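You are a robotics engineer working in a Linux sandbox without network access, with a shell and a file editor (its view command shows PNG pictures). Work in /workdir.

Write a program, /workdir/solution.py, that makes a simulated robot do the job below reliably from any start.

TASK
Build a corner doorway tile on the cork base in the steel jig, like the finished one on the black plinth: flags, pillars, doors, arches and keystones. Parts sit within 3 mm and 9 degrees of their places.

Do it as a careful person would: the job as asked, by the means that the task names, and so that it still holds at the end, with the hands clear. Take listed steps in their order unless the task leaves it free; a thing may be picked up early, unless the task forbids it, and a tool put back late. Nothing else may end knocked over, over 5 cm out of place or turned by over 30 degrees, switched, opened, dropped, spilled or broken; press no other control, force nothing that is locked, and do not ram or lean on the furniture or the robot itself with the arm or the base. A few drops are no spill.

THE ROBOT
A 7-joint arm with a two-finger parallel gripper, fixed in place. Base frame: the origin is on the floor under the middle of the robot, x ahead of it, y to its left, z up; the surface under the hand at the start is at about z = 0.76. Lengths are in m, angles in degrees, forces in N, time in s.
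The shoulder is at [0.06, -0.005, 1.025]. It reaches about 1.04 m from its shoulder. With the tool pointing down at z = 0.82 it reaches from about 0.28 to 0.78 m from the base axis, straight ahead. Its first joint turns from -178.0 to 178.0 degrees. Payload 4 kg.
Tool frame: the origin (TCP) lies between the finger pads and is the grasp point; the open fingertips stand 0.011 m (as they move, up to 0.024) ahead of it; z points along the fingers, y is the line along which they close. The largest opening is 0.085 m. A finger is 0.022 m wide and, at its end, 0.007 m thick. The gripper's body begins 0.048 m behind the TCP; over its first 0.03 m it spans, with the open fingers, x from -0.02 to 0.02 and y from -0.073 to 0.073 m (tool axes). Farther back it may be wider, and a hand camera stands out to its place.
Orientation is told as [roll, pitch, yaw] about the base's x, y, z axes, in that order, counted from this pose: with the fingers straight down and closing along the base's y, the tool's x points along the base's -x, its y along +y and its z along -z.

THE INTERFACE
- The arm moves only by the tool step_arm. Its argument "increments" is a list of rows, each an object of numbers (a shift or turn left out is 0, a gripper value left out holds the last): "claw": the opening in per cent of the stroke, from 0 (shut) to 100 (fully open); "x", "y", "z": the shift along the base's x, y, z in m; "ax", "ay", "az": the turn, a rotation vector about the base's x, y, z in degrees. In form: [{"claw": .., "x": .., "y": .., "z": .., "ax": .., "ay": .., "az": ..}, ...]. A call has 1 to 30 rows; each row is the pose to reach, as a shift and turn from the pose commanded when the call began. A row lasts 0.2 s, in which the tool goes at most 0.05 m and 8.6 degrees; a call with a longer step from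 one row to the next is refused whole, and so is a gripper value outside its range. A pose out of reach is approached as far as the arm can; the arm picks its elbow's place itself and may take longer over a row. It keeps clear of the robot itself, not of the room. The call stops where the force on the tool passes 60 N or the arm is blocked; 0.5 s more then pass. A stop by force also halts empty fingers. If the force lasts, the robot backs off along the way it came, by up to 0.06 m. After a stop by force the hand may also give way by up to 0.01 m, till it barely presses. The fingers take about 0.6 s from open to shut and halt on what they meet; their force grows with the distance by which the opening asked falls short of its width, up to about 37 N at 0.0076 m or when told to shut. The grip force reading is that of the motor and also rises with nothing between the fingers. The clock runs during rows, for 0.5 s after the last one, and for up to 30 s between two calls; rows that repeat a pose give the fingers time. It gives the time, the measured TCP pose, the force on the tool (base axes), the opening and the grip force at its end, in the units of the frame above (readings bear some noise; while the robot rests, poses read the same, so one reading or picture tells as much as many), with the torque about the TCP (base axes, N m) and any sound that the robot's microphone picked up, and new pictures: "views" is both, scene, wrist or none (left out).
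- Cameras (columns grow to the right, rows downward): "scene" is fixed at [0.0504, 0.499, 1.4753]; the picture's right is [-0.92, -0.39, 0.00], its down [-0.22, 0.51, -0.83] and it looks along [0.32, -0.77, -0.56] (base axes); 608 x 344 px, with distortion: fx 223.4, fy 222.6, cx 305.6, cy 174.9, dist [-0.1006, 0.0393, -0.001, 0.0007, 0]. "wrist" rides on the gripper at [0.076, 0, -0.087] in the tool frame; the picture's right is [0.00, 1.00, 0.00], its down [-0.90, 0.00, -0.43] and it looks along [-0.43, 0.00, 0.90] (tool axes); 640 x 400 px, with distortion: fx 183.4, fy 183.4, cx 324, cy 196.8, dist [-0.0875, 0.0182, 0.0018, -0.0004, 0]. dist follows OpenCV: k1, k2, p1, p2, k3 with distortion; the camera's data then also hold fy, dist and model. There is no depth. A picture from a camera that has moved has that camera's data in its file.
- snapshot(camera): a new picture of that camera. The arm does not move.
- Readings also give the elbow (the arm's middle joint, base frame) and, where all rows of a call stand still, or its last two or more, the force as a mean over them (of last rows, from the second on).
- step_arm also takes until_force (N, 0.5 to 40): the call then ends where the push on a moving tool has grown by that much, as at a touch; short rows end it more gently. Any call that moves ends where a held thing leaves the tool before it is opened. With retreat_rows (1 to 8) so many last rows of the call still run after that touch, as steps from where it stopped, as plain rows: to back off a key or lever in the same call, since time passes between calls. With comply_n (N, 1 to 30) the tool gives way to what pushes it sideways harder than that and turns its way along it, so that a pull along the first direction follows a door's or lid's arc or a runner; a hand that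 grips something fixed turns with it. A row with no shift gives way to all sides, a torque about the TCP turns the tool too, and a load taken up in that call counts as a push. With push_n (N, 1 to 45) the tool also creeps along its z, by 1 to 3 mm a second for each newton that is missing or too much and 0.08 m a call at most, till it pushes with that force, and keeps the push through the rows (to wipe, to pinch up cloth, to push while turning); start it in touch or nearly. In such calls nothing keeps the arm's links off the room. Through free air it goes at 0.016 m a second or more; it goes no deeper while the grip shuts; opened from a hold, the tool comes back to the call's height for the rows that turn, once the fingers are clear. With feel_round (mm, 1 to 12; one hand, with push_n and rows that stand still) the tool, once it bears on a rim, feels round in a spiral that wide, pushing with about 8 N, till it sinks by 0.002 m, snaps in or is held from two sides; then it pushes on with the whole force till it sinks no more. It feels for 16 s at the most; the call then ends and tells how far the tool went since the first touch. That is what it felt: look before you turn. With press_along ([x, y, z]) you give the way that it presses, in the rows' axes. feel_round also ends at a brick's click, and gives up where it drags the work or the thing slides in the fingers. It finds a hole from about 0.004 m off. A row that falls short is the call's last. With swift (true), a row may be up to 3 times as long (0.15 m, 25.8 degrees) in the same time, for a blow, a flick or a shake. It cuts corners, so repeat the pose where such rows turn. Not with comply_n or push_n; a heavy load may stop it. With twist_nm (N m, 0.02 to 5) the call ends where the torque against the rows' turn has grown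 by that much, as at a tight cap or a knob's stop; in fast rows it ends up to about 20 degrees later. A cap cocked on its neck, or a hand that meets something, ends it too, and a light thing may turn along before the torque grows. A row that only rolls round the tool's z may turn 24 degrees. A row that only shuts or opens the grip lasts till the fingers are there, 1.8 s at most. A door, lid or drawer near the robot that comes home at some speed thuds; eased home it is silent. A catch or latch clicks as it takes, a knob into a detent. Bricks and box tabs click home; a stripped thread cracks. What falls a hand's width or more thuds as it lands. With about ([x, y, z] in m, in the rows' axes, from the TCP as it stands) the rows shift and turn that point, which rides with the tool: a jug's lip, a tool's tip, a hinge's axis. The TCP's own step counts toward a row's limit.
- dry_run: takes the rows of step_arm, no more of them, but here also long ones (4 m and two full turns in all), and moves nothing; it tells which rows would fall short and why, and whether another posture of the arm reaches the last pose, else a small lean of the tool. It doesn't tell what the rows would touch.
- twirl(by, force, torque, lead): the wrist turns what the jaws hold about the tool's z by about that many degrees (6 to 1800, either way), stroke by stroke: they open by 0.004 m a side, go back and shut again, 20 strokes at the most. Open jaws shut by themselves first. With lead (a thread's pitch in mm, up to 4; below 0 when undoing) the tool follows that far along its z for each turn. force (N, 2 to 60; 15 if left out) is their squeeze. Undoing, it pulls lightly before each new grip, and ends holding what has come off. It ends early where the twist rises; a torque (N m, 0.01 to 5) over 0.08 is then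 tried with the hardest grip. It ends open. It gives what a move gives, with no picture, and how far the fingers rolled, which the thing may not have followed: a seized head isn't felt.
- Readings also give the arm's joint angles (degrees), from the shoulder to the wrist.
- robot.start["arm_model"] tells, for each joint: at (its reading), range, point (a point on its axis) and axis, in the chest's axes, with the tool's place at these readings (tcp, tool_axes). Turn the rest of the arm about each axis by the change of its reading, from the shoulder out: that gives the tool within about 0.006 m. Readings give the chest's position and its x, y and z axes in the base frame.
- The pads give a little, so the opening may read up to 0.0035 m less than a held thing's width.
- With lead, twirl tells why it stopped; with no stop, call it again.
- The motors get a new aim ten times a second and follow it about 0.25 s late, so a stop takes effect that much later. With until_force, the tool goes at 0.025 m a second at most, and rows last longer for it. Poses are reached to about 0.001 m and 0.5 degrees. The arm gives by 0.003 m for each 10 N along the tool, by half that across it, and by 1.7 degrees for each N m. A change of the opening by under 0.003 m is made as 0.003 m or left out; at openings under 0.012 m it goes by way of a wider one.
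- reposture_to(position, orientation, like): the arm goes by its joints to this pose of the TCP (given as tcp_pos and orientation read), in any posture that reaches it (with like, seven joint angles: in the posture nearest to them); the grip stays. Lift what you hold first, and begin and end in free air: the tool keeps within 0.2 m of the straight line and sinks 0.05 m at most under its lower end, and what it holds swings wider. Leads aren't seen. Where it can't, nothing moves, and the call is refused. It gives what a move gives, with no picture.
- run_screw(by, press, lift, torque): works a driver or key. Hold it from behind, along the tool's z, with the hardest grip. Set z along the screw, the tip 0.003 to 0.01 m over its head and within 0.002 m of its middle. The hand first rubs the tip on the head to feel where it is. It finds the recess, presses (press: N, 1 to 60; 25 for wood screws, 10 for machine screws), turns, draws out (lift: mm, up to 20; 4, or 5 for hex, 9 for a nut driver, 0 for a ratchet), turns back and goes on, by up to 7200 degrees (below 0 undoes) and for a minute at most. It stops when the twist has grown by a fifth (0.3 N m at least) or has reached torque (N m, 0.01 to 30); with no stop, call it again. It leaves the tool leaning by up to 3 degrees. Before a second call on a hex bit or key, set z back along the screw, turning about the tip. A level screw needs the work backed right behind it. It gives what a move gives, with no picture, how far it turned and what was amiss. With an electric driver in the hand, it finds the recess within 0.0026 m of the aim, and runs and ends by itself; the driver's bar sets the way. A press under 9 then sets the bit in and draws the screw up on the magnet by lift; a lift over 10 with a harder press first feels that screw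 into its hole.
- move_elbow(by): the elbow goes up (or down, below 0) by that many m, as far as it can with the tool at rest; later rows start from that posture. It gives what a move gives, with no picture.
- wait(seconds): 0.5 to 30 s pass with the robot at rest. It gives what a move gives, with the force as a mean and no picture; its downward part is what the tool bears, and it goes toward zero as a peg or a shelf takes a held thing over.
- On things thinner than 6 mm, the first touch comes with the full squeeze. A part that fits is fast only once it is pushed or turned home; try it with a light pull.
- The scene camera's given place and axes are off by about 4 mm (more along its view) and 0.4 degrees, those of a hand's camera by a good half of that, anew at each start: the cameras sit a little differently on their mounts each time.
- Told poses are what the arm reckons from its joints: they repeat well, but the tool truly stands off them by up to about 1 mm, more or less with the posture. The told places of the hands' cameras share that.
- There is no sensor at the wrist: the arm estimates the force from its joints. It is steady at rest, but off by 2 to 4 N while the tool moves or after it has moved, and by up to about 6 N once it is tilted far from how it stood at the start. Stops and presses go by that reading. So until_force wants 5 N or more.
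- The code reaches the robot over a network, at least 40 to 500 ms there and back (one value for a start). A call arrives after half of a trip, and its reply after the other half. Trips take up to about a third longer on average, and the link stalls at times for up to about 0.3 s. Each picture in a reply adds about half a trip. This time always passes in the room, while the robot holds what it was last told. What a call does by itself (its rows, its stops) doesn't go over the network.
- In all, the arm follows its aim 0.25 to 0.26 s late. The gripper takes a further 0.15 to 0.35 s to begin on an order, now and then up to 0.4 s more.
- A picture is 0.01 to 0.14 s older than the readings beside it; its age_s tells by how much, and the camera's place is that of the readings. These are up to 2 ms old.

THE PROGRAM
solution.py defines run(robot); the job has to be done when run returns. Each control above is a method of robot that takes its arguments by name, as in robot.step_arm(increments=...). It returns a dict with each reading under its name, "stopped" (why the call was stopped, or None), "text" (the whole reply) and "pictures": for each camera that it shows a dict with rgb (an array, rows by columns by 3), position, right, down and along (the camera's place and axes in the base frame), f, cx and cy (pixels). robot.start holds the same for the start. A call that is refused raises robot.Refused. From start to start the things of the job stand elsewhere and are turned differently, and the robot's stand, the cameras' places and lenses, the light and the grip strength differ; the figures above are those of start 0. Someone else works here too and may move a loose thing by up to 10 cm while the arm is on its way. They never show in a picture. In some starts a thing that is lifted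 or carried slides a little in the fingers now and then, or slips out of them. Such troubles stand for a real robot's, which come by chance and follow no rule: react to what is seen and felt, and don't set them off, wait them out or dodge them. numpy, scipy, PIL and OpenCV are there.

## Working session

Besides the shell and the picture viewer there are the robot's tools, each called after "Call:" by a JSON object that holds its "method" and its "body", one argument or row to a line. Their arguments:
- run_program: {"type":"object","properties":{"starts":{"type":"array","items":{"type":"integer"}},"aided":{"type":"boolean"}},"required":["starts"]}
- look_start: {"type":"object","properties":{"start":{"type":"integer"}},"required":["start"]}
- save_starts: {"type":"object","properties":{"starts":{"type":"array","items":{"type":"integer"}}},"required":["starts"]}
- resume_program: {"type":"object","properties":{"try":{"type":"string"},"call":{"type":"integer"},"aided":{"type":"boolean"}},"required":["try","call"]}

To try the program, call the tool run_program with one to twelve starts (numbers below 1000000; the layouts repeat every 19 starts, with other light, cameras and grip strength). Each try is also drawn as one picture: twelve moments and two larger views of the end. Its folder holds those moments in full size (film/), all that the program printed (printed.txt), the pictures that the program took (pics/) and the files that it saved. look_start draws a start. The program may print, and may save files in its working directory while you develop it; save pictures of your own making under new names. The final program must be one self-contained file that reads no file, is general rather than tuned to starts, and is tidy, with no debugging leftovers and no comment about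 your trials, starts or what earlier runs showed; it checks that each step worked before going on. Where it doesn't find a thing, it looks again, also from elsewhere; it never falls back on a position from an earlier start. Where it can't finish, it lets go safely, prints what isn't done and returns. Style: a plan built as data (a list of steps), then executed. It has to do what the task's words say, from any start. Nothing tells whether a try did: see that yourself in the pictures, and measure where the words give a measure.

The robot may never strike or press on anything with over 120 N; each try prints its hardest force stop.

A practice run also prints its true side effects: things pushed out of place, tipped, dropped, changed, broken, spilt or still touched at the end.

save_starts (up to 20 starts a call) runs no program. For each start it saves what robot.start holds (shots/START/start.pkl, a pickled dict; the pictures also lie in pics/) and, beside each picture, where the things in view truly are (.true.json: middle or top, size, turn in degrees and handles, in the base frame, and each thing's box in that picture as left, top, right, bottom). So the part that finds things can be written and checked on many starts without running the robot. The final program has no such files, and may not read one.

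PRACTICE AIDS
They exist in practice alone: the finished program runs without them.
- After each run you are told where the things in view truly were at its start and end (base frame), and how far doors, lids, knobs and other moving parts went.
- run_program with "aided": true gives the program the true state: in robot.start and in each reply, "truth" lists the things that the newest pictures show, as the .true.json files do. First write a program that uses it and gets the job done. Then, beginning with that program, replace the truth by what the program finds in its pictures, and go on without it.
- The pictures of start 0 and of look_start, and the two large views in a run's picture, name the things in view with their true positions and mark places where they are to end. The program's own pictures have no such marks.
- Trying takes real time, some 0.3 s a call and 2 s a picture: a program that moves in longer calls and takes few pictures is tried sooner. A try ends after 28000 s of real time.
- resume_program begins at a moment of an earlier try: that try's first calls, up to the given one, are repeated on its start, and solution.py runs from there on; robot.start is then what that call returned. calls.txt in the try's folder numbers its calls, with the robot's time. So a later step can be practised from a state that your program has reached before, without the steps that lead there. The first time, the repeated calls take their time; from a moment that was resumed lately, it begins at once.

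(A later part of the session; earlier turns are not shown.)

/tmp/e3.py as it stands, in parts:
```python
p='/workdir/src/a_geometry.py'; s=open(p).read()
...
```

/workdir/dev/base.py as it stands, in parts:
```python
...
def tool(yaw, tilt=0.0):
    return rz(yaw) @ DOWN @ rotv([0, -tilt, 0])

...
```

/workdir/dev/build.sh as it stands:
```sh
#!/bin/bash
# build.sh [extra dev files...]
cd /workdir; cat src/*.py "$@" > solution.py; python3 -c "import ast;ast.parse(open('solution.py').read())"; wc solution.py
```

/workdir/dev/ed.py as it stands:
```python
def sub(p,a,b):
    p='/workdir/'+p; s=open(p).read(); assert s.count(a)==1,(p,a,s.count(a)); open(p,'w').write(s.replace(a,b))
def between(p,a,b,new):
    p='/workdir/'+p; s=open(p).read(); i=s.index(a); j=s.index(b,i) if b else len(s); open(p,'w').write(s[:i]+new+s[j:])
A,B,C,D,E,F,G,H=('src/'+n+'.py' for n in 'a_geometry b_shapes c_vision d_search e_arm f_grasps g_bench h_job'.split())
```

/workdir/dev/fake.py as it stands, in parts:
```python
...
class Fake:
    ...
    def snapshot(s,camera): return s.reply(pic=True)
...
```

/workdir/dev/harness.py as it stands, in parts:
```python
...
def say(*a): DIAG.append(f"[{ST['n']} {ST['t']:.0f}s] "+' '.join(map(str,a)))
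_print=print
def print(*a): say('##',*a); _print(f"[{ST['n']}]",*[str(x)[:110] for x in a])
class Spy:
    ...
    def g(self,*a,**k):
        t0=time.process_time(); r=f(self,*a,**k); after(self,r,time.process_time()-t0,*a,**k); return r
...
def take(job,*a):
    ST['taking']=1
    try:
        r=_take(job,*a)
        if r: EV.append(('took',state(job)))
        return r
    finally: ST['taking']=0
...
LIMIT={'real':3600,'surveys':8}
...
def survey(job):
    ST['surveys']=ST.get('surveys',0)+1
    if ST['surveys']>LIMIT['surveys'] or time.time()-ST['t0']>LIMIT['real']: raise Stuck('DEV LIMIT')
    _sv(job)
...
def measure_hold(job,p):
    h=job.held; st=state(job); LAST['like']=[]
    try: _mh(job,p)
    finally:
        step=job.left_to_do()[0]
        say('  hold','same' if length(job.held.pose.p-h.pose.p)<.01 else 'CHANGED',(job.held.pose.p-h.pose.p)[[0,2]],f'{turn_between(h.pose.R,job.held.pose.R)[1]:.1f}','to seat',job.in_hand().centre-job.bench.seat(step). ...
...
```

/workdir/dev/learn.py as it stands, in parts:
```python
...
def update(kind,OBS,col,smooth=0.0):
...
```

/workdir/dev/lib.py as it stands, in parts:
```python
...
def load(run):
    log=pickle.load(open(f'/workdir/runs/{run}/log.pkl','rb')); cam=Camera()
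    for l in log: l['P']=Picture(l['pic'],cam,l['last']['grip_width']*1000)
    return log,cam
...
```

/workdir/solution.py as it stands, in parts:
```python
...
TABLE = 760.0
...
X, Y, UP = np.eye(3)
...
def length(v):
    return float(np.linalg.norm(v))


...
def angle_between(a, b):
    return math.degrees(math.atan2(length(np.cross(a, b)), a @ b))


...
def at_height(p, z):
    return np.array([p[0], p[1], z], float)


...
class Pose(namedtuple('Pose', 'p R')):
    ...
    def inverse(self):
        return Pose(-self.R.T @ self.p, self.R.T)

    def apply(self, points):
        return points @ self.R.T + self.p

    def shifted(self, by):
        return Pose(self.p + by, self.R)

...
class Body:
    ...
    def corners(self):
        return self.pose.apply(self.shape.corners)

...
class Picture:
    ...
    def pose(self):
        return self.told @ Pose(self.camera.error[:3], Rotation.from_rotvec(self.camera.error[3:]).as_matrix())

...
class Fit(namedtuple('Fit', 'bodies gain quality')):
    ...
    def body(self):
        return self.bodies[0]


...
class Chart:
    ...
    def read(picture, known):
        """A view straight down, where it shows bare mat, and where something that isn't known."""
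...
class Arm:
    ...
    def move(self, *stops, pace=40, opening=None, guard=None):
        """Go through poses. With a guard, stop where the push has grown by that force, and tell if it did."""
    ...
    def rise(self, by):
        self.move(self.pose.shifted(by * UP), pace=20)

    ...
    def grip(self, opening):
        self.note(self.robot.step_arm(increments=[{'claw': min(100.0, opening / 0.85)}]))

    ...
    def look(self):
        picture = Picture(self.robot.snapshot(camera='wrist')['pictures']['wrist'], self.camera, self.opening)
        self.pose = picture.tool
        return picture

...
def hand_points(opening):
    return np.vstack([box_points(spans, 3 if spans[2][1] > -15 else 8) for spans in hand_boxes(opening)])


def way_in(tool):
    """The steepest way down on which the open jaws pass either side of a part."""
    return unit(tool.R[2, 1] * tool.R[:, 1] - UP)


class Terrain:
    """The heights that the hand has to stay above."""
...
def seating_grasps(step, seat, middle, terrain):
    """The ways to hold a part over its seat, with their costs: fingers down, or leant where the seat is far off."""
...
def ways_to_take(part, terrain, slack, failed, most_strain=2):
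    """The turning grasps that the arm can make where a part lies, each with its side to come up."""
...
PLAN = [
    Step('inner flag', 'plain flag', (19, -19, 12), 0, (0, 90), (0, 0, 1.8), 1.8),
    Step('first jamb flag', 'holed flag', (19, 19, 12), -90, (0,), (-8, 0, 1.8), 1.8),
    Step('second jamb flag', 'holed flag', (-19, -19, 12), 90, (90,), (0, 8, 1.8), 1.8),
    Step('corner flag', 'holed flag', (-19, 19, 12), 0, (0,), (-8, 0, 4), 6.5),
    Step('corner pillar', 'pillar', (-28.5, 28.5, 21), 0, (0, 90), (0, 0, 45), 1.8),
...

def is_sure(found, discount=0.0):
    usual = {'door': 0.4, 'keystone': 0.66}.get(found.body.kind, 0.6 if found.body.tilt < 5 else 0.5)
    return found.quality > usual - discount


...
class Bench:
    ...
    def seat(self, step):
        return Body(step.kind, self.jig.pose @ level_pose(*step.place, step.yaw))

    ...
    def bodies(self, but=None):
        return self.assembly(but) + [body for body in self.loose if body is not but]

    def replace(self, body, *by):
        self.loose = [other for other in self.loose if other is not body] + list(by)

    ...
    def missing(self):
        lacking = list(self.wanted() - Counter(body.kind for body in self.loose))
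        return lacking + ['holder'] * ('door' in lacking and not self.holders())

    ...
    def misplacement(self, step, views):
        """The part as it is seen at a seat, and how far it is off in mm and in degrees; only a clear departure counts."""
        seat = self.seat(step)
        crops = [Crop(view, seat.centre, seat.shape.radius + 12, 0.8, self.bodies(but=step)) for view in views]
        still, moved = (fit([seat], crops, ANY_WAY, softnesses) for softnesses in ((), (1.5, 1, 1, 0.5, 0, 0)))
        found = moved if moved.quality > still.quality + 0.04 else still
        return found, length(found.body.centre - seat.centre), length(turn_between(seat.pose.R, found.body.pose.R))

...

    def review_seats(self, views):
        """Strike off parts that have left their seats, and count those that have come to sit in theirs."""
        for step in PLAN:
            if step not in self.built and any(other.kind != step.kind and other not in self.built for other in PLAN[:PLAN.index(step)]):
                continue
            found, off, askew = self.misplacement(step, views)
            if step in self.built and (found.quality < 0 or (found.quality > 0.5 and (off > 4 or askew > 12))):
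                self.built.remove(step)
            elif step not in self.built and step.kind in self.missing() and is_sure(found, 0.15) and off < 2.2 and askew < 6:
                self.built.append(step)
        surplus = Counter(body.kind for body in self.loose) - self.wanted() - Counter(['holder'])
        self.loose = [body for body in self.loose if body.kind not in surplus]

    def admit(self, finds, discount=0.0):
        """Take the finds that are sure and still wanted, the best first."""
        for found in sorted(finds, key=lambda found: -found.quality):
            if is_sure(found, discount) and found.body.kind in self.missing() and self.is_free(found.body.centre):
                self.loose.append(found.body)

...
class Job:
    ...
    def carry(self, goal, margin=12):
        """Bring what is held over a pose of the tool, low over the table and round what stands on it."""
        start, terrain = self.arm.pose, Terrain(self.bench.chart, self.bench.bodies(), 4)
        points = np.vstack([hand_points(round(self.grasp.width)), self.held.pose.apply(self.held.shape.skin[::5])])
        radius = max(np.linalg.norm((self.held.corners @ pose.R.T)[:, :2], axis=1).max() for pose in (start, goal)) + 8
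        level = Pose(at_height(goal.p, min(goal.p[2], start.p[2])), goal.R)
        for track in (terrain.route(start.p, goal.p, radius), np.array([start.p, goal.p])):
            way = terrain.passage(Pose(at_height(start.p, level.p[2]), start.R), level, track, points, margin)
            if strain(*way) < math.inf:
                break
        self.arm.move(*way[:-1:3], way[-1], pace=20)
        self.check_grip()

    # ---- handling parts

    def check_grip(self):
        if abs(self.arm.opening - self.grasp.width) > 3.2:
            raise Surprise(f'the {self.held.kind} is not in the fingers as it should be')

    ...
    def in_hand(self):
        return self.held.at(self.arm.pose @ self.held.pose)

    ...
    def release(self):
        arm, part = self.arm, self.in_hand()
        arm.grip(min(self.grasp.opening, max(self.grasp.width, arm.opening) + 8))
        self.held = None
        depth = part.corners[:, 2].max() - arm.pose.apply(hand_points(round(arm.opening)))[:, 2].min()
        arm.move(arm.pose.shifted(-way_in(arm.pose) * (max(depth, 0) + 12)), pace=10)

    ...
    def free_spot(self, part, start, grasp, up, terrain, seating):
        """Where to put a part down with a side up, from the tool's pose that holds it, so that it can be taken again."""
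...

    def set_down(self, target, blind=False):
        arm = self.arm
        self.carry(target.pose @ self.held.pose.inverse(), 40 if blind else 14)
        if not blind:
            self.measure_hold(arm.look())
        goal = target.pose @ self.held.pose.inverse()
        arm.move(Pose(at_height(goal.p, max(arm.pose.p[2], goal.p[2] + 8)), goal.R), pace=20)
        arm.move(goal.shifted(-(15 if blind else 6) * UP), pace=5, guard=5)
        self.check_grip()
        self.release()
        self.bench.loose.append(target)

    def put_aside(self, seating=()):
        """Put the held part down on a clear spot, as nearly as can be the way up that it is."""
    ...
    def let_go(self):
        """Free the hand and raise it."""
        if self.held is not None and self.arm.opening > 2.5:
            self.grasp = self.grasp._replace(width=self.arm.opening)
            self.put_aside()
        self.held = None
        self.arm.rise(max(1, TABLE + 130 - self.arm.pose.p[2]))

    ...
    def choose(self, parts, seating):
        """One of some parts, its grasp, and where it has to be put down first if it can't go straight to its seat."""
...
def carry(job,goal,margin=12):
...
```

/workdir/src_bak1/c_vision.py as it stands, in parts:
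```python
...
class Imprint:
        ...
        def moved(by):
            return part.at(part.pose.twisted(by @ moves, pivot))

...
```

```bash
cd /workdir && export OMP_NUM_THREADS=1 OPENBLAS_NUM_THREADS=1 && cat > /tmp/t5.py <<'E'
import pickle,numpy as np
np.set_printoptions(precision=1,suppress=True,linewidth=220)
for name,spans in (('025_start404',[(527,533,'fell'),(588,594,'fell'),(654,660,'ok')]),('025_start407',[(366,372,'fell'),(449,455,'fell'),(530,536,'ok')]),('025_start409',[(572,578,'ok')]),('025_start410',[(512,518,'fell'),(596,602,'ok')])):
    log,ev=pickle.load(open(f'/workdir/runs/{name}/log.pkl','rb'))
    for a,b,w in spans:
        print(name,w)
        for n in range(a,b+1):
            k,kw,r=log[n]
            T=[(np.array(t['centre'])*1000,t['tilt']) for t in r.get('truth') or [] if 'door' in t['name'] and 'plank' in t['name'] and t['centre'][2]<.80]
            print('  ',n,k,len(kw.get('increments',[])),kw.get('until_force'),np.array(r.get('tcp_pos',[0]))*1000,np.array(r.get('ft_force',[0])),r.get('grip_width'),(r.get('stopped') or '')[:50],T[:2] if k=='snapshot' else '')
    del log
E
python3 /tmp/t5.py
```

```text
025_start404 fell
   527 snapshot 0 None [0] [0] None  []
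   528 step_arm 1 None [ 128.5 -530.1  821.2] [-2.   2.7 -1.5] 0.0439  
   529 step_arm 5 5 [ 128.7 -529.6  803.8] [-2.3  2.4 -0.4] 0.0439 stopped in row 5: the force on the tool changed by 
   530 step_arm 1 None [ 128.7 -529.6  803.7] [-2.   2.  -0.7] 0.052  
   531 step_arm 7 None [ 128.7 -529.7  865.4] [-3.7  1.5 -1.2] 0.052  
   532 step_arm 18 None [  77.1 -461.6  864. ] [ 0.6  2.1 -0.2] 0.02  
   533 snapshot 0 None [0] [0] None  [(array([ 118., -531.,  763.]), 90)]
025_start404 fell
   588 snapshot 0 None [0] [0] None  []
   589 step_arm 1 None [ 131.1 -537.7  801.1] [-3.7  1.1 -1.2] 0.0439  
   590 step_arm 5 5 [ 131.3 -537.2  785.6] [-2.7  2.5 -0.7] 0.0439 stopped in row 5: the force on the tool changed by 
   591 step_arm 1 None [ 131.3 -537.2  785.5] [-2.7  2.1 -1.8] 0.052  
   592 step_arm 7 None [ 130.6 -536.6  851.9] [-2.9  0.5 -1.9] 0.052  
   593 step_arm 1 None [ 130.6 -536.7  855.7] [-2.4  0.2 -1.9] 0.052  
   594 step_arm 17 None [  60.3 -491.1  864.1] [-0.6  1.6  1.3] 0.02  
025_start404 ok
   654 snapshot 0 None [0] [0] None  []
   655 step_arm 1 None [ 130.8 -536.5  810.3] [-3.1  1.3 -0.7] 0.0439  
   656 step_arm 5 5 [ 130.2 -537.   794.4] [-3.7  1.5  0.8] 0.0439 stopped in row 5: the force on the tool changed by 
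   657 step_arm 1 None [ 130.3 -537.   794.5] [-3.4  1.4 -0.1] 0.052  
   658 step_arm 6 None [ 130.9 -537.1  853.7] [-3.2  0.8 -1.1] 0.052  
   659 step_arm 1 None [ 131.  -537.   854.2] [-2.9  0.8 -1.1] 0.052  
   660 step_arm 30 None [ 134.1 -594.2  861.6] [-2.9  0.9 -2.2] 0.02  
025_start407 fell
   366 snapshot 0 None [0] [0] None  []
   367 step_arm 1 None [ 616.3 -236.7  809.2] [ 1.8 -2.   1.1] 0.0061  
   368 step_arm 4 5 [ 616.7 -237.4  795.3] [ 1.1 -0.7  1.6] 0.0061 stopped in row 4: the force on the tool changed by 
   369 step_arm 1 None [ 616.7 -237.4  795.3] [ 1.4 -0.9  1.4] 0.0108  
   370 step_arm 6 None [ 616.  -236.6  855.5] [ 1.  -1.4 -0.5] 0.0108  
   371 step_arm 7 None [ 514.6 -230.1  864.3] [ 1.5 -1.3  1.4] 0.0199  
   372 snapshot 0 None [0] [0] None  [(array([ 633., -208.,  763.]), 90)]
025_start407 fell
   449 snapshot 0 None [0] [0] None  []
   450 step_arm 1 None [ 612.1 -194.9  812.9] [ 4.3 -3.1  1.7] 0.0441  
   451 step_arm 5 5 [ 612.2 -196.2  795.5] [ 4.  -3.6  2.2] 0.0441 stopped in row 5: the force on the tool changed by 
   452 step_arm 1 None [ 611.7 -195.2  795.4] [ 4.3 -3.6  1.3] 0.0528  
   453 step_arm 6 None [ 612.1 -195.4  852.9] [ 3.2 -3.  -0.1] 0.0528  
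   454 step_arm 18 None [ 535.8 -232.2  864.3] [ 1.9 -2.7  1.1] 0.0196  
   455 snapshot 0 None [0] [0] None  [(array([ 611., -140.,  763.]), 90)]
025_start407 ok
   530 snapshot 0 None [0] [0] None  []
   531 step_arm 1 None [ 508.  -129.6  808.9] [ 3.1 -2.6 -0.5] 0.0441  
   532 step_arm 5 5 [ 507.4 -130.   791.6] [ 3.  -1.7  0.5] 0.0441 stopped in row 5: the force on the tool changed by 
   533 step_arm 1 None [ 507.4 -129.9  791.5] [ 3.2 -1.1 -0.6] 0.0528  
   534 step_arm 7 None [ 507.1 -129.1  852.2] [ 2.6 -1.6  0.2] 0.0528  
   535 step_arm 1 None [ 506.9 -129.3  854.7] [ 2.9 -1.7 -0.1] 0.0528  
   536 step_arm 28 None [ 425.6 -110.5  864.1] [ 1.8 -1.4  0.4] 0.0196  
025_start409 ok
   572 snapshot 0 None [0] [0] None  []
   573 step_arm 1 None [  67.3 -434.9  824.8] [1.4 0.  1.4] 0.0061  
   574 step_arm 5 5 [  67.9 -436.   809.3] [0.  0.6 3.1] 0.0061 stopped in row 5: the force on the tool changed by 
   575 step_arm 1 None [  67.9 -436.   809.3] [0.2 0.4 2.5] 0.0107  
   576 step_arm 5 None [  68.1 -435.9  855.3] [0.7 0.2 0.5] 0.0107  
   577 step_arm 7 None [ 120.9 -352.3  863.9] [ 0.9 -0.2  1.7] 0.0199  
   578 snapshot 0 None [0] [0] None  [(array([  70., -435.,  790.]), 0)]
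025_start410 fell
   512 snapshot 0 None [0] [0] None  []
   513 step_arm 1 None [ 617.1 -236.6  832.7] [ 1.5  0.  -1.6] 0.006  
   514 step_arm 4 5 [ 617.1 -236.4  818.7] [ 1.  -0.2 -0.2] 0.006 stopped in row 4: the force on the tool changed by 
   515 step_arm 1 None [ 617.1 -236.4  818.6] [ 1.3 -0.2 -0.7] 0.014  
   516 step_arm 4 None [ 617.2 -237.1  855.1] [ 1.  -0.3  0.1] 0.014  
   517 step_arm 7 None [ 597.8 -331.1  862.6] [ 2.1  0.  -0.9] 0.02  
   518 snapshot 0 None [0] [0] None  [(array([ 638., -262.,  763.]), 90)]
025_start410 ok
   596 snapshot 0 None [0] [0] None  []
   597 step_arm 1 None [ 567.9 -188.   807.2] [-2.4  0.2  0.7] 0.044  
   598 step_arm 5 5 [ 568.4 -187.3  790.8] [-0.4  1.1  0.8] 0.044 stopped in row 5: the force on the tool changed by 
   599 step_arm 1 None [ 567.5 -187.9  790.8] [-0.5  1.  -0.2] 0.0527  
   600 step_arm 6 None [ 568.4 -187.9  849.6] [-0.6  1.6  0.9] 0.0527  
   601 step_arm 1 None [ 568.5 -187.7  854. ] [-1.4  0.8 -0.1] 0.0527  
   602 step_arm 30 None [ 497.5 -141.6  863.6] [-0.3 -0.6 -1.7] 0.02  
```

```bash
cd /workdir && export OMP_NUM_THREADS=1 OPENBLAS_NUM_THREADS=1 && cat > /tmp/e5.py <<'E'
exec(open('/workdir/dev/ed.py').read())
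sub(H,'''    def set_down(self, target, blind=False):
        arm = self.arm
''','''    def set_down(self, target, blind=False):
        """Feel for the table with the held part, and let go just clear of it, so that the hand doesn't tip the part."""
        arm = self.arm
''')
sub(H,'''        self.check_grip()
        self.release()
        self.bench.loose.append(target)
''','''        self.check_grip()
        arm.rise(2)
        self.release()
        self.bench.loose.append(target)
''')
sub(G,'''        found = moved if moved.quality > still.quality + 0.04 else still
''','''        found = moved if moved.quality > still.quality + 0.04 and (moved.body.centre - seat.centre)[2] > -2.5 else still
''')
between(G,"    def review_seats(self, views):","        surplus = Counter(",'''    def review_seats(self, views):
        """Strike off parts that have left their seats, from the top down, and count those that have come to sit in theirs."""
        for step in self.built[::-1]:
            if not any(bears(step, other) for other in self.built):
                found, off, askew = self.misplacement(step, views)
                if found.quality < 0 or (found.quality > 0.5 and (off > 4 or askew > 12)):
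                    self.built.remove(step)
        for step in PLAN:
            ready = all(other in self.built for other in PLAN if bears(other, step))
            if ready and step not in self.built and step.kind in self.missing():
                found, off, askew = self.misplacement(step, views)
                if is_sure(found, 0.15) and off < 2.2 and askew < 6:
                    self.built.append(step)
                else:
                    self.admit([found])
''')
sub(G,'''def is_sure(found, discount=0.0):''','''def bears(step, other):
    """Whether the part of one step lies under that of another."""
    apart = np.subtract(other.place, step.place)
    return apart[2] > 0 and length(apart[:2]) < 40


def is_sure(found, discount=0.0):''')
E
python3 /tmp/e5.py; cat > dev/stand.py <<'E'

# ======== dev: stand a door up again and again
LIMIT.update(surveys=12,real=3000)
def build(job):
    job.survey(); b=job.bench; step=PLAN[7]; res=[]; rng=np.random.default_rng(1)
    for k in range(14):
        try:
            door=min((x for x in b.loose if x.kind=='door'),key=lambda x:abs(x.corners[:,2].min()-TABLE))
            terrain=Terrain(b.chart,b.bodies(),4,12); seating=seating_grasps(step,b.seat(step),b.jig.centre,terrain)
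            ground=Terrain(b.chart,b.bodies(but=door),4,0); job.failed.clear(); how='thick'
            if door.tilt>.1 or k%2==0:
                known,part,grasp,target=job.choose([door],seating); b.replace(known,part); how='thick' if target is None else 'turn' if target.tilt<.1 else 'flat'
            else:
                part=door; how='edge'
                for grasp,up in ways_to_take(door,ground,7,[]):
                    if up[2]>.99 and abs(grasp.tool.R[0,1])>.9 and angle_between(grasp.tool.R[:,2],-UP)>35:
                        target=job.free_spot(door,door.pose@grasp.tool,grasp,up,ground,seating)
                        if target is not None: break
                else: continue
            if not job.take(part,grasp): continue
            job.put_aside(seating) if target is None else job.set_down(target)
            job.arm.look(); t=min((t for t in ST['truth'] if t['name']=='plank door'),key=lambda t:length(np.array(t['centre'])*1000-b.loose[-1].centre))
            res.append(f"{how}:{t['tilt']}")
        except Surprise as e:
            res.append('!'+str(e)[:25]); job.let_go(); job.survey()
    _print(' '.join(res))
Job.build=build
def verdict(): return ''
E
dev/build.sh dev/harness.py dev/stand.py; python3 -c "
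import runpy;g=runpy.run_path('solution.py')
for s in g['PLAN']: print(s.name,'<',[o.name for o in g['PLAN'] if g['bears'](s,o)])"
```

```text
  1969  11087 107694 solution.py
inner flag < []
first jamb flag < ['first jamb', 'first door', 'first arch', 'first keystone']
second jamb flag < ['second jamb', 'second door', 'second arch', 'second keystone']
corner flag < ['corner pillar', 'first door', 'second door', 'first arch', 'second arch', 'first keystone', 'second keystone']
corner pillar < ['first arch', 'second arch', 'first keystone', 'second keystone']
first jamb < ['first arch', 'first keystone']
second jamb < ['second arch', 'second keystone']
first door < ['first arch', 'first keystone']
second door < ['second arch', 'second keystone']
first arch < ['first keystone']
second arch < ['second keystone']
first keystone < []
second keystone < []
```

Call:
{"method": "run_program", "body": {
  "starts": [404,407,410,401],
  "aided": true
}}

```text
start 404: the program ran to its end; ended at 558 s after 378 calls; force stops 0; side effects: none; picture: runs/026_start404/film.png
truly, at the start (base frame, m): holed floor flag middle [0.457, -0.651, 0.764], turned -7.0 degrees; holed floor flag middle [0.361, -0.643, 0.764], turned -161.0 degrees; holed floor flag middle [0.382, -0.435, 0.764], turned -99.0 degrees; plain floor flag middle [0.424, -0.56, 0.764], turned -107.0 degrees; corner pillar middle [0.01, -0.405, 0.798], turned -155.0 degrees; door jamb middle [-0.101, -0.361, 0.788], turned -178.0 degrees; door jamb middle [0.122, -0.375, 0.788], turned -70.0 degrees; plank door middle [0.046, -0.51, 0.795], turned 144.0 degrees; plank door middle [0.071, -0.477, 0.795], turned 144.0 degrees; stone arch middle [0.231, -0.401, 0.774], turned 163.0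 degrees; stone arch middle [0.07, -0.378, 0.774], turned -102.0 degrees; ochre keystone middle [0.16, -0.414, 0.768], turned 76.0 degrees; ochre keystone middle [0.478, -0.592, 0.768], turned -136.0 degrees; finished sample tile middle [0.575, -0.505, 0.818], turned 180.0 degrees; steel tile jig middle [0.27, -0.525, 0.777], turned 180.0 degrees
truly, at the end (base frame, m): holed floor flag middle [0.457, -0.651, 0.764], turned -7.0 degrees; holed floor flag middle [0.361, -0.643, 0.764], turned -161.0 degrees; holed floor flag middle [0.382, -0.435, 0.764], turned -99.0 degrees; plain floor flag middle [0.424, -0.56, 0.764], turned -107.0 degrees; corner pillar middle [0.01, -0.405, 0.798], turned -155.0 degrees; door jamb middle [0.122, -0.375, 0.788], turned -70.0 degrees; plank door middle [0.045, -0.511, 0.795], turned 143.0 degrees; plank door middle [0.175, -0.511, 0.763], turned 120.0 degrees; stone arch middle [0.231, -0.401, 0.774], turned 163.0 degrees; stone arch middle [0.07, -0.378, 0.774], turned -102.0 degrees; ochre keystone middle [0.16, -0.414, 0.768], turned 76.0 degrees; ochre keystone middle [0.478, -0.592, 0.768], turned -136.0 degrees; slotted parts holder middle [0.058, -0.494, 0.769], turned 143.0 degrees; steel tile jig middle [0.27, -0.525, 0.777], turned 180.0 degrees; rough plaster cast middle [0.25, -0.66, 0.766], turned 180.0 degrees; stirring rod middle [0.175, -0.715, 0.763], turned -90.0 degrees
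thick:86 !the door is not where it  turn:0 edge:0 thick:0 edge:90 !the door is not where it  turn:0 thick:0 edge:0 thick:0 edge:0 thick:0 edge:90
[378] Not done: inner flag, first jamb flag, second jamb flag, corner flag, corner pillar, first jamb, second jamb, 
calls 378 sim 558s real 616s cpu 122s feels 0

start 407: the program ran to its end; ended at 248 s after 179 calls; force stops 0; side effects: none; picture: runs/026_start407/film.png
truly, at the start (base frame, m): holed floor flag middle [0.611, -0.221, 0.764], turned 152.0 degrees; holed floor flag middle [0.378, -0.452, 0.764], turned -14.0 degrees; holed floor flag middle [0.671, -0.302, 0.764], turned -146.0 degrees; plain floor flag middle [0.52, -0.114, 0.764], turned 92.0 degrees; corner pillar middle [0.218, -0.44, 0.798], turned 53.0 degrees; door jamb middle [0.409, -0.196, 0.788], turned 136.0 degrees; door jamb middle [0.19, -0.396, 0.788], turned 42.0 degrees; plank door middle [0.339, -0.364, 0.795], turned -119.0 degrees; plank door middle [0.302, -0.343, 0.795], turned -119.0 degrees; stone arch middle [0.316, -0.481, 0.774], turned 165.0 degrees; stone arch middle [0.344, -0.233, 0.774], turned -2.0 degrees; ochre keystone middle [0.545, -0.201, 0.768], turned 14.0 degrees; ochre keystone middle [0.409, -0.39, 0.768], turned -164.0 degrees; finished sample tile middle [0.693, -0.092, 0.818], turned -135.0 degrees; steel tile jig middle [0.492, -0.322, 0.777], turned -135.0 degrees; slotted parts holder middle [0.32, -0.353, 0.769], turned -119.0 degrees
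truly, at the end (base frame, m): holed floor flag middle [0.611, -0.221, 0.764], turned 152.0 degrees; holed floor flag middle [0.378, -0.452, 0.764], turned -14.0 degrees; holed floor flag middle [0.671, -0.302, 0.764], turned -146.0 degrees; corner pillar middle [0.218, -0.44, 0.798], turned 53.0 degrees; door jamb middle [0.409, -0.196, 0.788], turned 136.0 degrees; door jamb middle [0.19, -0.396, 0.788], turned 42.0 degrees; plank door middle [0.222, -0.532, 0.79], turned -140.0 degrees; plank door middle [0.302, -0.343, 0.795], turned -119.0 degrees; stone arch middle [0.316, -0.481, 0.774], turned 165.0 degrees; stone arch middle [0.344, -0.233, 0.774], turned -2.0 degrees; ochre keystone middle [0.545, -0.201, 0.768], turned 14.0 degrees; ochre keystone middle [0.409, -0.39, 0.768], turned -164.0 degrees; single doorway tile middle [0.322, -0.64, 0.789], turned -135.0 degrees; grey floor tile middle [0.262, -0.7, 0.764], turned -130.0 degrees; slotted parts holder middle [0.32, -0.353, 0.769], turned -119.0 degrees; primed floor tile middle [0.378, -0.703, 0.764], turned -134.0 degrees
thick:0 thick:0 thick:0 thick:0 thick:0 thick:0 thick:0
[179] Not done: inner flag, first jamb flag, second jamb flag, corner flag, corner pillar, first jamb, second jamb, 
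calls 179 sim 248s real 294s cpu 64s feels 0

start 410: the program ran to its end; ended at 652 s after 400 calls; force stops 0; side effects: none; picture: runs/026_start410/film.png
truly, at the start (base frame, m): holed floor flag middle [0.481, -0.187, 0.764], turned 14.0 degrees; holed floor flag middle [0.421, -0.282, 0.764], turned 116.0 degrees; holed floor flag middle [0.646, -0.299, 0.764], turned 0.0 degrees; plain floor flag middle [0.754, -0.248, 0.764], turned 33.0 degrees; corner pillar middle [0.72, -0.305, 0.798], turned -113.0 degrees; door jamb middle [0.384, -0.412, 0.788], turned -25.0 degrees; door jamb middle [0.28, -0.45, 0.788], turned -139.0 degrees; plank door middle [0.39, -0.543, 0.795], turned -162.0 degrees; plank door middle [0.377, -0.503, 0.795], turned -162.0 degrees; stone arch middle [0.256, -0.63, 0.774], turned 122.0 degrees; stone arch middle [0.218, -0.499, 0.774], turned -94.0 degrees; ochre keystone middle [0.323, -0.387, 0.768], turned 41.0 degrees; ochre keystone middle [0.443, -0.224, 0.768], turned 146.0 degrees; finished sample tile middle [0.728, -0.127, 0.818], turned -135.0 degrees; steel tile jig middle [0.527, -0.357, 0.777], turned -135.0 degrees; rough plaster cast middle [0.608, -0.467, 0.766], turned -135.0 degrees
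truly, at the end (base frame, m): holed floor flag middle [0.481, -0.187, 0.764], turned 14.0 degrees; holed floor flag middle [0.421, -0.282, 0.764], turned 116.0 degrees; holed floor flag middle [0.646, -0.299, 0.764], turned 0.0 degrees; plain floor flag middle [0.754, -0.248, 0.764], turned 33.0 degrees; corner pillar middle [0.72, -0.305, 0.798], turned -113.0 degrees; door jamb middle [0.384, -0.412, 0.788], turned -25.0 degrees; door jamb middle [0.28, -0.45, 0.788], turned -139.0 degrees; plank door middle [0.587, -0.208, 0.79], turned -180.0 degrees; plank door middle [0.377, -0.503, 0.795], turned -162.0 degrees; stone arch middle [0.256, -0.63, 0.774], turned 122.0 degrees; stone arch middle [0.218, -0.499, 0.774], turned -94.0 degrees; ochre keystone middle [0.323, -0.387, 0.768], turned 41.0 degrees; ochre keystone middle [0.443, -0.224, 0.768], turned 146.0 degrees; finished sample tile middle [0.728, -0.127, 0.818], turned -135.0 degrees; steel tile jig middle [0.527, -0.357, 0.777], turned -135.0 degrees; rough plaster cast middle [0.608, -0.467, 0.766], turned -135.0 degrees
thick:90 !the door is not where it  flat:90 turn:0 edge:90 !the door is not where it  turn:90 !the door is not where it  turn:90 !the door is not where it  turn:0 thick:0 edge:0
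[400] Not done: inner flag, first jamb flag, second jamb flag, corner flag, corner pillar, first jamb, second jamb, 
calls 400 sim 652s real 886s cpu 279s feels 0

start 401: the program ran to its end; ended at 266 s after 184 calls; force stops 0; side effects: none; picture: runs/026_start401/film.png
truly, at the start (base frame, m): holed floor flag middle [0.356, -0.612, 0.764], turned 57.0 degrees; holed floor flag middle [0.206, -0.648, 0.764], turned -4.0 degrees; holed floor flag middle [0.294, -0.479, 0.764], turned -90.0 degrees; plain floor flag middle [0.132, -0.408, 0.764], turned -107.0 degrees; corner pillar middle [-0.186, -0.417, 0.798], turned -101.0 degrees; door jamb middle [0.013, -0.539, 0.788], turned -44.0 degrees; door jamb middle [0.224, -0.527, 0.788], turned -150.0 degrees; plank door middle [-0.104, -0.505, 0.795], turned 172.0 degrees; plank door middle [-0.098, -0.464, 0.795], turned 172.0 degrees; stone arch middle [0.001, -0.398, 0.774], turned -46.0 degrees; stone arch middle [0.068, -0.392, 0.774], turned 116.0 degrees; ochre keystone middle [0.215, -0.588, 0.768], turned 110.0 degrees; ochre keystone middle [0.298, -0.552, 0.768], turned -63.0 degrees; slotted parts holder middle [-0.101, -0.484, 0.769], turned 172.0 degrees; steel tile jig middle [0.12, -0.525, 0.777], turned 180.0 degrees
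truly, at the end (base frame, m): holed floor flag middle [0.356, -0.612, 0.764], turned 57.0 degrees; holed floor flag middle [0.206, -0.648, 0.764], turned -4.0 degrees; holed floor flag middle [0.294, -0.479, 0.764], turned -90.0 degrees; plain floor flag middle [0.132, -0.408, 0.764], turned -107.0 degrees; corner pillar middle [-0.186, -0.417, 0.798], turned -101.0 degrees; door jamb middle [0.013, -0.539, 0.788], turned -44.0 degrees; door jamb middle [0.224, -0.527, 0.788], turned -150.0 degrees; plank door middle [-0.104, -0.505, 0.795], turned 173.0 degrees; plank door middle [-0.241, -0.494, 0.79], turned 160.0 degrees; stone arch middle [0.001, -0.398, 0.774], turned -46.0 degrees; stone arch middle [0.068, -0.392, 0.774], turned 116.0 degrees; ochre keystone middle [0.215, -0.588, 0.768], turned 110.0 degrees; ochre keystone middle [0.298, -0.552, 0.768], turned -63.0 degrees; single doorway tile middle [-0.225, -0.63, 0.789], turned 180.0 degrees; slotted parts holder middle [-0.101, -0.484, 0.769], turned 173.0 degrees; grey floor tile middle [-0.31, -0.63, 0.764], turned -175.0 degrees
thick:0 thick:0 thick:0 thick:0 thick:0 thick:0 thick:0
[184] Not done: inner flag, first jamb flag, second jamb flag, corner flag, corner pillar, first jamb, second jamb, 
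calls 184 sim 266s real 350s cpu 105s feels 0
```

```bash
cd /workdir && export OMP_NUM_THREADS=1 OPENBLAS_NUM_THREADS=1 && cat >> dev/stand.py <<'E'
def peek(job,tag):
    r=job.arm.robot.snapshot(camera='wrist'); c=ST['c']
    t=min((t for t in ST['truth'] if t['name']=='plank door'),key=lambda t:length(np.array(t['centre'])*1000-c))
    say('   PEEK',tag,t['tilt'],t['foot_top_z'],np.array(t['centre'])*1000-c,t['yaw'],'tool',job.arm.pose.p-c,f'{job.arm.opening:.1f}',job.arm.force)
def set_down(self,target,blind=False):
    arm=self.arm; ST['c']=target.centre
    self.carry(target.pose @ self.held.pose.inverse(), 14)
    self.measure_hold(arm.look()); peek(self,'over')
    goal = target.pose @ self.held.pose.inverse()
    arm.move(Pose(at_height(goal.p, max(arm.pose.p[2], goal.p[2] + 8)), goal.R), pace=20)
    arm.move(goal.shifted(-6 * UP), pace=5, guard=5); peek(self,'touch')
    arm.rise(2); peek(self,'risen')
    part=self.in_hand(); arm.grip(min(self.grasp.opening, max(self.grasp.width, arm.opening) + 8)); peek(self,'open'); peek(self,'open2')
    self.held = None
    depth = part.corners[:, 2].max() - arm.pose.apply(hand_points(round(arm.opening)))[:, 2].min()
    arm.move(arm.pose.shifted(-way_in(arm.pose) * (max(depth, 0) + 12)), pace=10); peek(self,'away')
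    self.bench.loose.append(target)
Job.set_down=set_down
E
sed -i 's/range(14)/range(9)/' dev/stand.py; dev/build.sh dev/harness.py dev/stand.py; python3 -c "import runpy;runpy.run_path('solution.py')" && echo ok
```

```text
  1987  11160 108888 solution.py
ok
```

Call:
{"method": "run_program", "body": {
  "starts": [404,410],
  "aided": true
}}

```text
start 404: the program ran to its end; ended at 312 s after 282 calls; force stops 0; side effects: none; picture: runs/027_start404/film.png
truly, at the start (base frame, m): holed floor flag middle [0.457, -0.651, 0.764], turned -7.0 degrees; holed floor flag middle [0.361, -0.643, 0.764], turned -161.0 degrees; holed floor flag middle [0.382, -0.435, 0.764], turned -99.0 degrees; plain floor flag middle [0.424, -0.56, 0.764], turned -107.0 degrees; corner pillar middle [0.01, -0.405, 0.798], turned -155.0 degrees; door jamb middle [-0.101, -0.361, 0.788], turned -178.0 degrees; door jamb middle [0.122, -0.375, 0.788], turned -70.0 degrees; plank door middle [0.046, -0.51, 0.795], turned 144.0 degrees; plank door middle [0.071, -0.477, 0.795], turned 144.0 degrees; stone arch middle [0.231, -0.401, 0.774], turned 163.0 degrees; stone arch middle [0.07, -0.378, 0.774], turned -102.0 degrees; ochre keystone middle [0.16, -0.414, 0.768], turned 76.0 degrees; ochre keystone middle [0.478, -0.592, 0.768], turned -136.0 degrees; finished sample tile middle [0.575, -0.505, 0.818], turned 180.0 degrees; steel tile jig middle [0.27, -0.525, 0.777], turned 180.0 degrees
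truly, at the end (base frame, m): holed floor flag middle [0.457, -0.651, 0.764], turned -7.0 degrees; holed floor flag middle [0.361, -0.643, 0.764], turned -161.0 degrees; holed floor flag middle [0.382, -0.435, 0.764], turned -99.0 degrees; plain floor flag middle [0.424, -0.56, 0.764], turned -107.0 degrees; corner pillar middle [0.01, -0.405, 0.798], turned -155.0 degrees; door jamb middle [-0.101, -0.361, 0.788], turned -178.0 degrees; door jamb middle [0.122, -0.375, 0.788], turned -70.0 degrees; plank door middle [0.045, -0.511, 0.795], turned 143.0 degrees; plank door middle [0.151, -0.525, 0.79], turned 140.0 degrees; stone arch middle [0.231, -0.401, 0.774], turned 163.0 degrees; stone arch middle [0.07, -0.378, 0.774], turned -102.0 degrees; ochre keystone middle [0.16, -0.414, 0.768], turned 76.0 degrees; ochre keystone middle [0.478, -0.592, 0.768], turned -136.0 degrees; slotted parts holder middle [0.058, -0.494, 0.769], turned 143.0 degrees; steel tile jig middle [0.27, -0.525, 0.777], turned 180.0 degrees; rough plaster cast middle [0.25, -0.66, 0.766], turned 180.0 degrees
thick:0 edge:0 thick:0 edge:0 thick:0 edge:0 thick:0 edge:0 thick:0
[282] Not done: inner flag, first jamb flag, second jamb flag, corner flag, corner pillar, first jamb, second jamb, 
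calls 282 sim 312s real 382s cpu 54s feels 0

start 410: the program ran to its end; ended at 421 s after 293 calls; force stops 0; side effects: none; picture: runs/027_start410/film.png
truly, at the start (base frame, m): holed floor flag middle [0.481, -0.187, 0.764], turned 14.0 degrees; holed floor flag middle [0.421, -0.282, 0.764], turned 116.0 degrees; holed floor flag middle [0.646, -0.299, 0.764], turned 0.0 degrees; plain floor flag middle [0.754, -0.248, 0.764], turned 33.0 degrees; corner pillar middle [0.72, -0.305, 0.798], turned -113.0 degrees; door jamb middle [0.384, -0.412, 0.788], turned -25.0 degrees; door jamb middle [0.28, -0.45, 0.788], turned -139.0 degrees; plank door middle [0.39, -0.543, 0.795], turned -162.0 degrees; plank door middle [0.377, -0.503, 0.795], turned -162.0 degrees; stone arch middle [0.256, -0.63, 0.774], turned 122.0 degrees; stone arch middle [0.218, -0.499, 0.774], turned -94.0 degrees; ochre keystone middle [0.323, -0.387, 0.768], turned 41.0 degrees; ochre keystone middle [0.443, -0.224, 0.768], turned 146.0 degrees; finished sample tile middle [0.728, -0.127, 0.818], turned -135.0 degrees; steel tile jig middle [0.527, -0.357, 0.777], turned -135.0 degrees; rough plaster cast middle [0.608, -0.467, 0.766], turned -135.0 degrees
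truly, at the end (base frame, m): holed floor flag middle [0.481, -0.187, 0.764], turned 14.0 degrees; holed floor flag middle [0.421, -0.282, 0.764], turned 116.0 degrees; holed floor flag middle [0.646, -0.299, 0.764], turned 0.0 degrees; plain floor flag middle [0.754, -0.248, 0.764], turned 33.0 degrees; corner pillar middle [0.72, -0.305, 0.798], turned -113.0 degrees; door jamb middle [0.384, -0.412, 0.788], turned -25.0 degrees; door jamb middle [0.28, -0.45, 0.788], turned -139.0 degrees; plank door middle [0.588, -0.177, 0.79], turned 180.0 degrees; plank door middle [0.377, -0.502, 0.795], turned -162.0 degrees; stone arch middle [0.256, -0.63, 0.774], turned 122.0 degrees; stone arch middle [0.218, -0.499, 0.774], turned -94.0 degrees; ochre keystone middle [0.323, -0.387, 0.768], turned 41.0 degrees; ochre keystone middle [0.443, -0.224, 0.768], turned 146.0 degrees; finished sample tile middle [0.728, -0.127, 0.818], turned -135.0 degrees; steel tile jig middle [0.527, -0.357, 0.777], turned -135.0 degrees; rough plaster cast middle [0.608, -0.467, 0.766], turned -135.0 degrees
thick:90 !the door is not where it  flat:90 turn:0 edge:0 thick:90 !the door is not where it  turn:0
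[293] Not done: inner flag, first jamb flag, second jamb flag, corner flag, corner pillar, first jamb, second jamb, 
calls 293 sim 421s real 556s cpu 182s feels 0
```

```bash
cd /workdir && grep -h PEEK runs/027_start410/diag.txt | cut -c1-170; echo; grep -h PEEK runs/027_start404/diag.txt | head -24 | cut -c1-170
```

```text
[65 124s]    PEEK over 0 [0.774, 0.834] [-1.   0.  14.5] -140.0 tool [ 0.2  0.3 43.6] 6.0 [-0.3, 1.0, -1.6]
[68 128s]    PEEK touch 0 [0.76, 0.82] [-1.   1.   0.5] -140.0 tool [-0.4  0.4 29.6] 6.0 [0.1, -0.4, 0.8]
[70 129s]    PEEK risen 0 [0.762, 0.822] [-1.   1.   2.5] -140.0 tool [-0.1  0.5 31.5] 6.0 [-0.4, -0.7, -1.0]
[72 130s]    PEEK open 5 [0.76, 0.82] [-3.   3.   0.5] -140.0 tool [-0.1  0.4 31.4] 14.0 [-0.4, -0.7, -0.7]
[73 130s]    PEEK open2 5 [0.76, 0.82] [-3.   3.   0.5] -140.0 tool [-0.1  0.4 31.4] 14.0 [-0.4, -0.7, -0.7]
[75 132s]    PEEK away 90 [0.76, 0.766] [-22.   26.  -26.5] -140.0 tool [-0.2  0.1 68.5] 14.0 [-1.5, 0.0, -0.6]
[135 220s]    PEEK over 91 [0.774, 0.78] [-1.   0.  14.2] -160.0 tool [ 0.7 -2.8 34.2] 44.0 [-0.4, 1.2, -1.4]
[138 223s]    PEEK touch 90 [0.76, 0.766] [ 0.  -1.   0.2] -161.0 tool [ 1.8 -3.7 19.9] 44.0 [0.2, 0.1, -0.8]
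[140 224s]    PEEK risen 90 [0.762, 0.768] [ 0.  -1.   2.2] -161.0 tool [ 1.8 -3.8 22.4] 44.0 [0.7, -0.7, -1.5]
[142 226s]    PEEK open 90 [0.76, 0.766] [ 0.  -1.   0.2] -160.0 tool [ 1.9 -3.9 22.4] 52.0 [0.7, -0.7, -1.3]
[143 226s]    PEEK open2 90 [0.76, 0.766] [ 0.  -1.   0.2] -160.0 tool [ 1.9 -3.9 22.4] 52.0 [0.7, -0.7, -1.3]
[145 227s]    PEEK away 90 [0.76, 0.766] [ 0.  -1.   0.2] -160.0 tool [ 1.6 -3.9 37.5] 52.0 [0.0, 0.0, -1.4]
[158 252s]    PEEK over 0 [0.777, 0.837] [-1.   0.  17.5] 179.0 tool [ -0.7 -21.8  22.7] 44.0 [1.2, 2.0, 1.1]
[161 256s]    PEEK touch 0 [0.76, 0.82] [-1.   0.   0.5] 179.0 tool [ -0.2 -21.9   6.1] 44.0 [0.3, 3.0, 1.4]
[163 256s]    PEEK risen 0 [0.762, 0.822] [-1.   0.   2.5] 179.0 tool [ -0.3 -22.1   8.5] 44.0 [0.3, 3.0, 0.8]
[165 258s]    PEEK open 0 [0.76, 0.82] [-2.   0.   0.5] 179.0 tool [ -0.3 -22.1   8.3] 52.7 [0.3, 3.4, 1.5]
[166 258s]    PEEK open2 0 [0.76, 0.82] [-2.   0.   0.5] 179.0 tool [ -0.3 -22.1   8.3] 52.7 [0.3, 3.4, 1.5]
[168 260s]    PEEK away 0 [0.76, 0.82] [-2.   0.   0.5] 179.0 tool [ -0.1 -22.7  66. ] 52.7 [0.9, 1.5, 0.3]
[185 283s]    PEEK over 0 [0.774, 0.834] [-1.   0.  14.5] -179.0 tool [-0.3 -4.7 19.4] 44.0 [0.1, 1.1, 1.0]
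[188 287s]    PEEK touch 0 [0.76, 0.82] [-1.  -1.   0.5] -180.0 tool [ 0.2 -6.1  5.2] 44.0 [0.5, 2.4, 0.9]
[190 288s]    PEEK risen 0 [0.762, 0.822] [0.  0.  2.5] -180.0 tool [ 0.5 -5.5  6.9] 44.0 [0.2, 2.3, -0.2]
[192 289s]    PEEK open 0 [0.76, 0.82] [0.  0.  0.5] -180.0 tool [ 0.7 -5.4  7.1] 52.7 [0.3, 2.2, -0.1]
[193 289s]    PEEK open2 0 [0.76, 0.82] [0.  0.  0.5] -180.0 tool [ 0.7 -5.4  7.1] 52.7 [0.3, 2.2, -0.1]
[195 291s]    PEEK away 0 [0.76, 0.82] [0.  0.  0.5] -180.0 tool [ 1.  -5.7 66.2] 52.7 [0.4, 3.4, 0.6]
[212 309s]    PEEK over 1 [0.774, 0.834] [-1.   1.  14.5] 180.0 tool [-0.6  0.7 45. ] 6.0 [0.1, -0.9, -1.2]
[215 313s]    PEEK touch 0 [0.76, 0.82] [-1.   1.   0.5] 180.0 tool [-0.4  0.3 30.4] 6.0 [-0.4, -0.1, -0.5]
[217 314s]    PEEK risen 0 [0.762, 0.822] [-1.   1.   2.5] 180.0 tool [-0.7  0.3 32.6] 6.0 [-0.8, 0.4, -1.1]
[219 316s]    PEEK open 5 [0.76, 0.82] [-2.   3.   0.5] -180.0 tool [-0.7  0.3 32.6] 14.0 [-0.8, 0.6, -0.8]
[220 316s]    PEEK open2 5 [0.76, 0.82] [-2.   3.   0.5] -180.0 tool [-0.7  0.3 32.6] 14.0 [-0.8, 0.6, -0.8]
[222 317s]    PEEK away 90 [0.76, 0.766] [ -2.   34.  -26.5] -180.0 tool [-0.3 -0.7 67.5] 14.0 [-1.9, -0.1, -1.1]
[281 411s]    PEEK over 0 [0.778, 0.838] [ 0.  -1.  18.5] 180.0 tool [  0.3 -21.8  23. ] 44.0 [-0.2, 1.8, 0.0]
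[284 415s]    PEEK touch 0 [0.76, 0.82] [-1.   0.   0.5] 180.0 tool [ -0.4 -21.1   5.5] 44.0 [-0.5, 2.4, 2.0]
[286 416s]    PEEK risen 0 [0.762, 0.822] [-1.   0.   2.5] 180.0 tool [ -0.5 -21.1   7.6] 44.0 [0.0, 2.2, -0.6]
[288 417s]    PEEK open 0 [0.76, 0.82] [0.  0.  0.5] 180.0 tool [ -0.5 -20.9   7.5] 52.7 [-0.1, 2.1, -0.5]
[289 417s]    PEEK open2 0 [0.76, 0.82] [0.  0.  0.5] 180.0 tool [ -0.5 -20.9   7.5] 52.7 [-0.1, 2.1, -0.5]
[291 419s]    PEEK away 0 [0.76, 0.82] [0.  0.  0.5] 180.0 tool [ -0.7 -21.3  65.6] 52.7 [0.4, 1.7, 0.1]

[64 111s]    PEEK over 0 [0.774, 0.834] [ 0.3  0.6 14.5] 140.0 tool [-0.  -0.4 45.1] 6.0 [0.1, 1.8, -0.5]
[67 114s]    PEEK touch 0 [0.76, 0.82] [0.3 1.6 0.5] 140.0 tool [-0.3  0.3 31.1] 6.0 [-1.2, 0.4, 1.6]
[69 115s]    PEEK risen 0 [0.762, 0.822] [0.3 0.6 2.5] 140.0 tool [-0.  -0.2 33.3] 6.0 [-1.2, 0.4, 0.2]
[71 116s]    PEEK open 0 [0.76, 0.82] [0.3 0.6 0.5] 140.0 tool [ 0.1 -0.3 33.3] 14.0 [-1.0, 0.4, 0.4]
[72 116s]    PEEK open2 0 [0.76, 0.82] [0.3 0.6 0.5] 140.0 tool [ 0.1 -0.3 33.3] 14.0 [-1.0, 0.4, 0.4]
[74 118s]    PEEK away 0 [0.76, 0.82] [0.3 0.6 0.5] 140.0 tool [-0.2  0.3 67.3] 14.0 [-1.6, 2.4, -0.8]
[90 136s]    PEEK over 1 [0.774, 0.834] [ 0.3  0.6 14.5] 140.0 tool [ 2.5  2.3 19.4] 43.6 [-2.3, 0.5, -2.2]
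[93 139s]    PEEK touch 1 [0.76, 0.82] [0.3 0.6 0.5] 140.0 tool [2.4 2.6 5. ] 43.6 [-3.1, 2.0, -1.4]
[95 140s]    PEEK risen 1 [0.762, 0.823] [0.3 0.6 2.5] 140.0 tool [2.3 2.8 7.3] 43.6 [-3.2, 1.7, -1.9]
[97 141s]    PEEK open 0 [0.76, 0.82] [ 1.3 -0.4  0.5] 140.0 tool [2.3 2.8 7.4] 52.4 [-3.2, 1.8, -1.7]
[98 141s]    PEEK open2 0 [0.76, 0.82] [ 1.3 -0.4  0.5] 140.0 tool [2.3 2.8 7.4] 52.4 [-3.2, 1.8, -1.7]
[100 143s]    PEEK away 0 [0.76, 0.82] [ 1.3 -0.4  0.5] 140.0 tool [ 1.9  2.8 66.8] 52.4 [-0.8, 1.1, -2.2]
[116 160s]    PEEK over 0 [0.774, 0.834] [ 0.3  0.6 14.5] 140.0 tool [-0.6 -0.6 44.6] 6.0 [-1.0, 0.0, -0.1]
[119 163s]    PEEK touch 0 [0.76, 0.82] [0.3 1.6 0.5] 140.0 tool [ 0.7  0.3 30.9] 6.0 [-1.0, 1.4, -0.3]
[121 164s]    PEEK risen 0 [0.762, 0.822] [0.3 0.6 2.5] 140.0 tool [ 0.6  0.2 32.9] 6.0 [-1.6, 1.0, -0.5]
[123 165s]    PEEK open 0 [0.76, 0.82] [-1.7  2.6  0.5] 140.0 tool [ 0.3  0.3 32.7] 14.0 [-0.6, 0.8, 0.0]
[124 165s]    PEEK open2 0 [0.76, 0.82] [-1.7  2.6  0.5] 140.0 tool [ 0.3  0.3 32.7] 14.0 [-0.6, 0.8, 0.0]
[126 166s]    PEEK away 0 [0.76, 0.82] [-1.7  2.6  0.5] 140.0 tool [ 0.3 -0.  68. ] 14.0 [-1.1, 1.5, -0.3]
[140 183s]    PEEK over 0 [0.774, 0.834] [ 0.3  0.6 14.5] 140.0 tool [ 2.8  2.4 19.8] 43.6 [-2.0, 0.6, -2.2]
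[143 186s]    PEEK touch 0 [0.76, 0.82] [0.3 0.6 0.5] 140.0 tool [2.4 3.2 5.7] 43.6 [-2.2, 0.6, 0.3]
[145 187s]    PEEK risen 0 [0.762, 0.822] [1.3 1.6 2.5] 140.0 tool [3.4 3.5 7.7] 43.6 [-1.7, 0.5, -2.0]
[147 188s]    PEEK open 0 [0.76, 0.82] [-0.7  2.6  0.5] 140.0 tool [3.4 3.5 7.7] 52.4 [-1.3, 0.4, -1.8]
[148 188s]    PEEK open2 0 [0.76, 0.82] [-0.7  2.6  0.5] 140.0 tool [3.4 3.5 7.7] 52.4 [-1.3, 0.4, -1.8]
[150 190s]    PEEK away 0 [0.76, 0.82] [-0.7  2.6  0.5] 140.0 tool [ 3.1  3.  65.8] 52.4 [-1.9, 1.1, -2.5]
```

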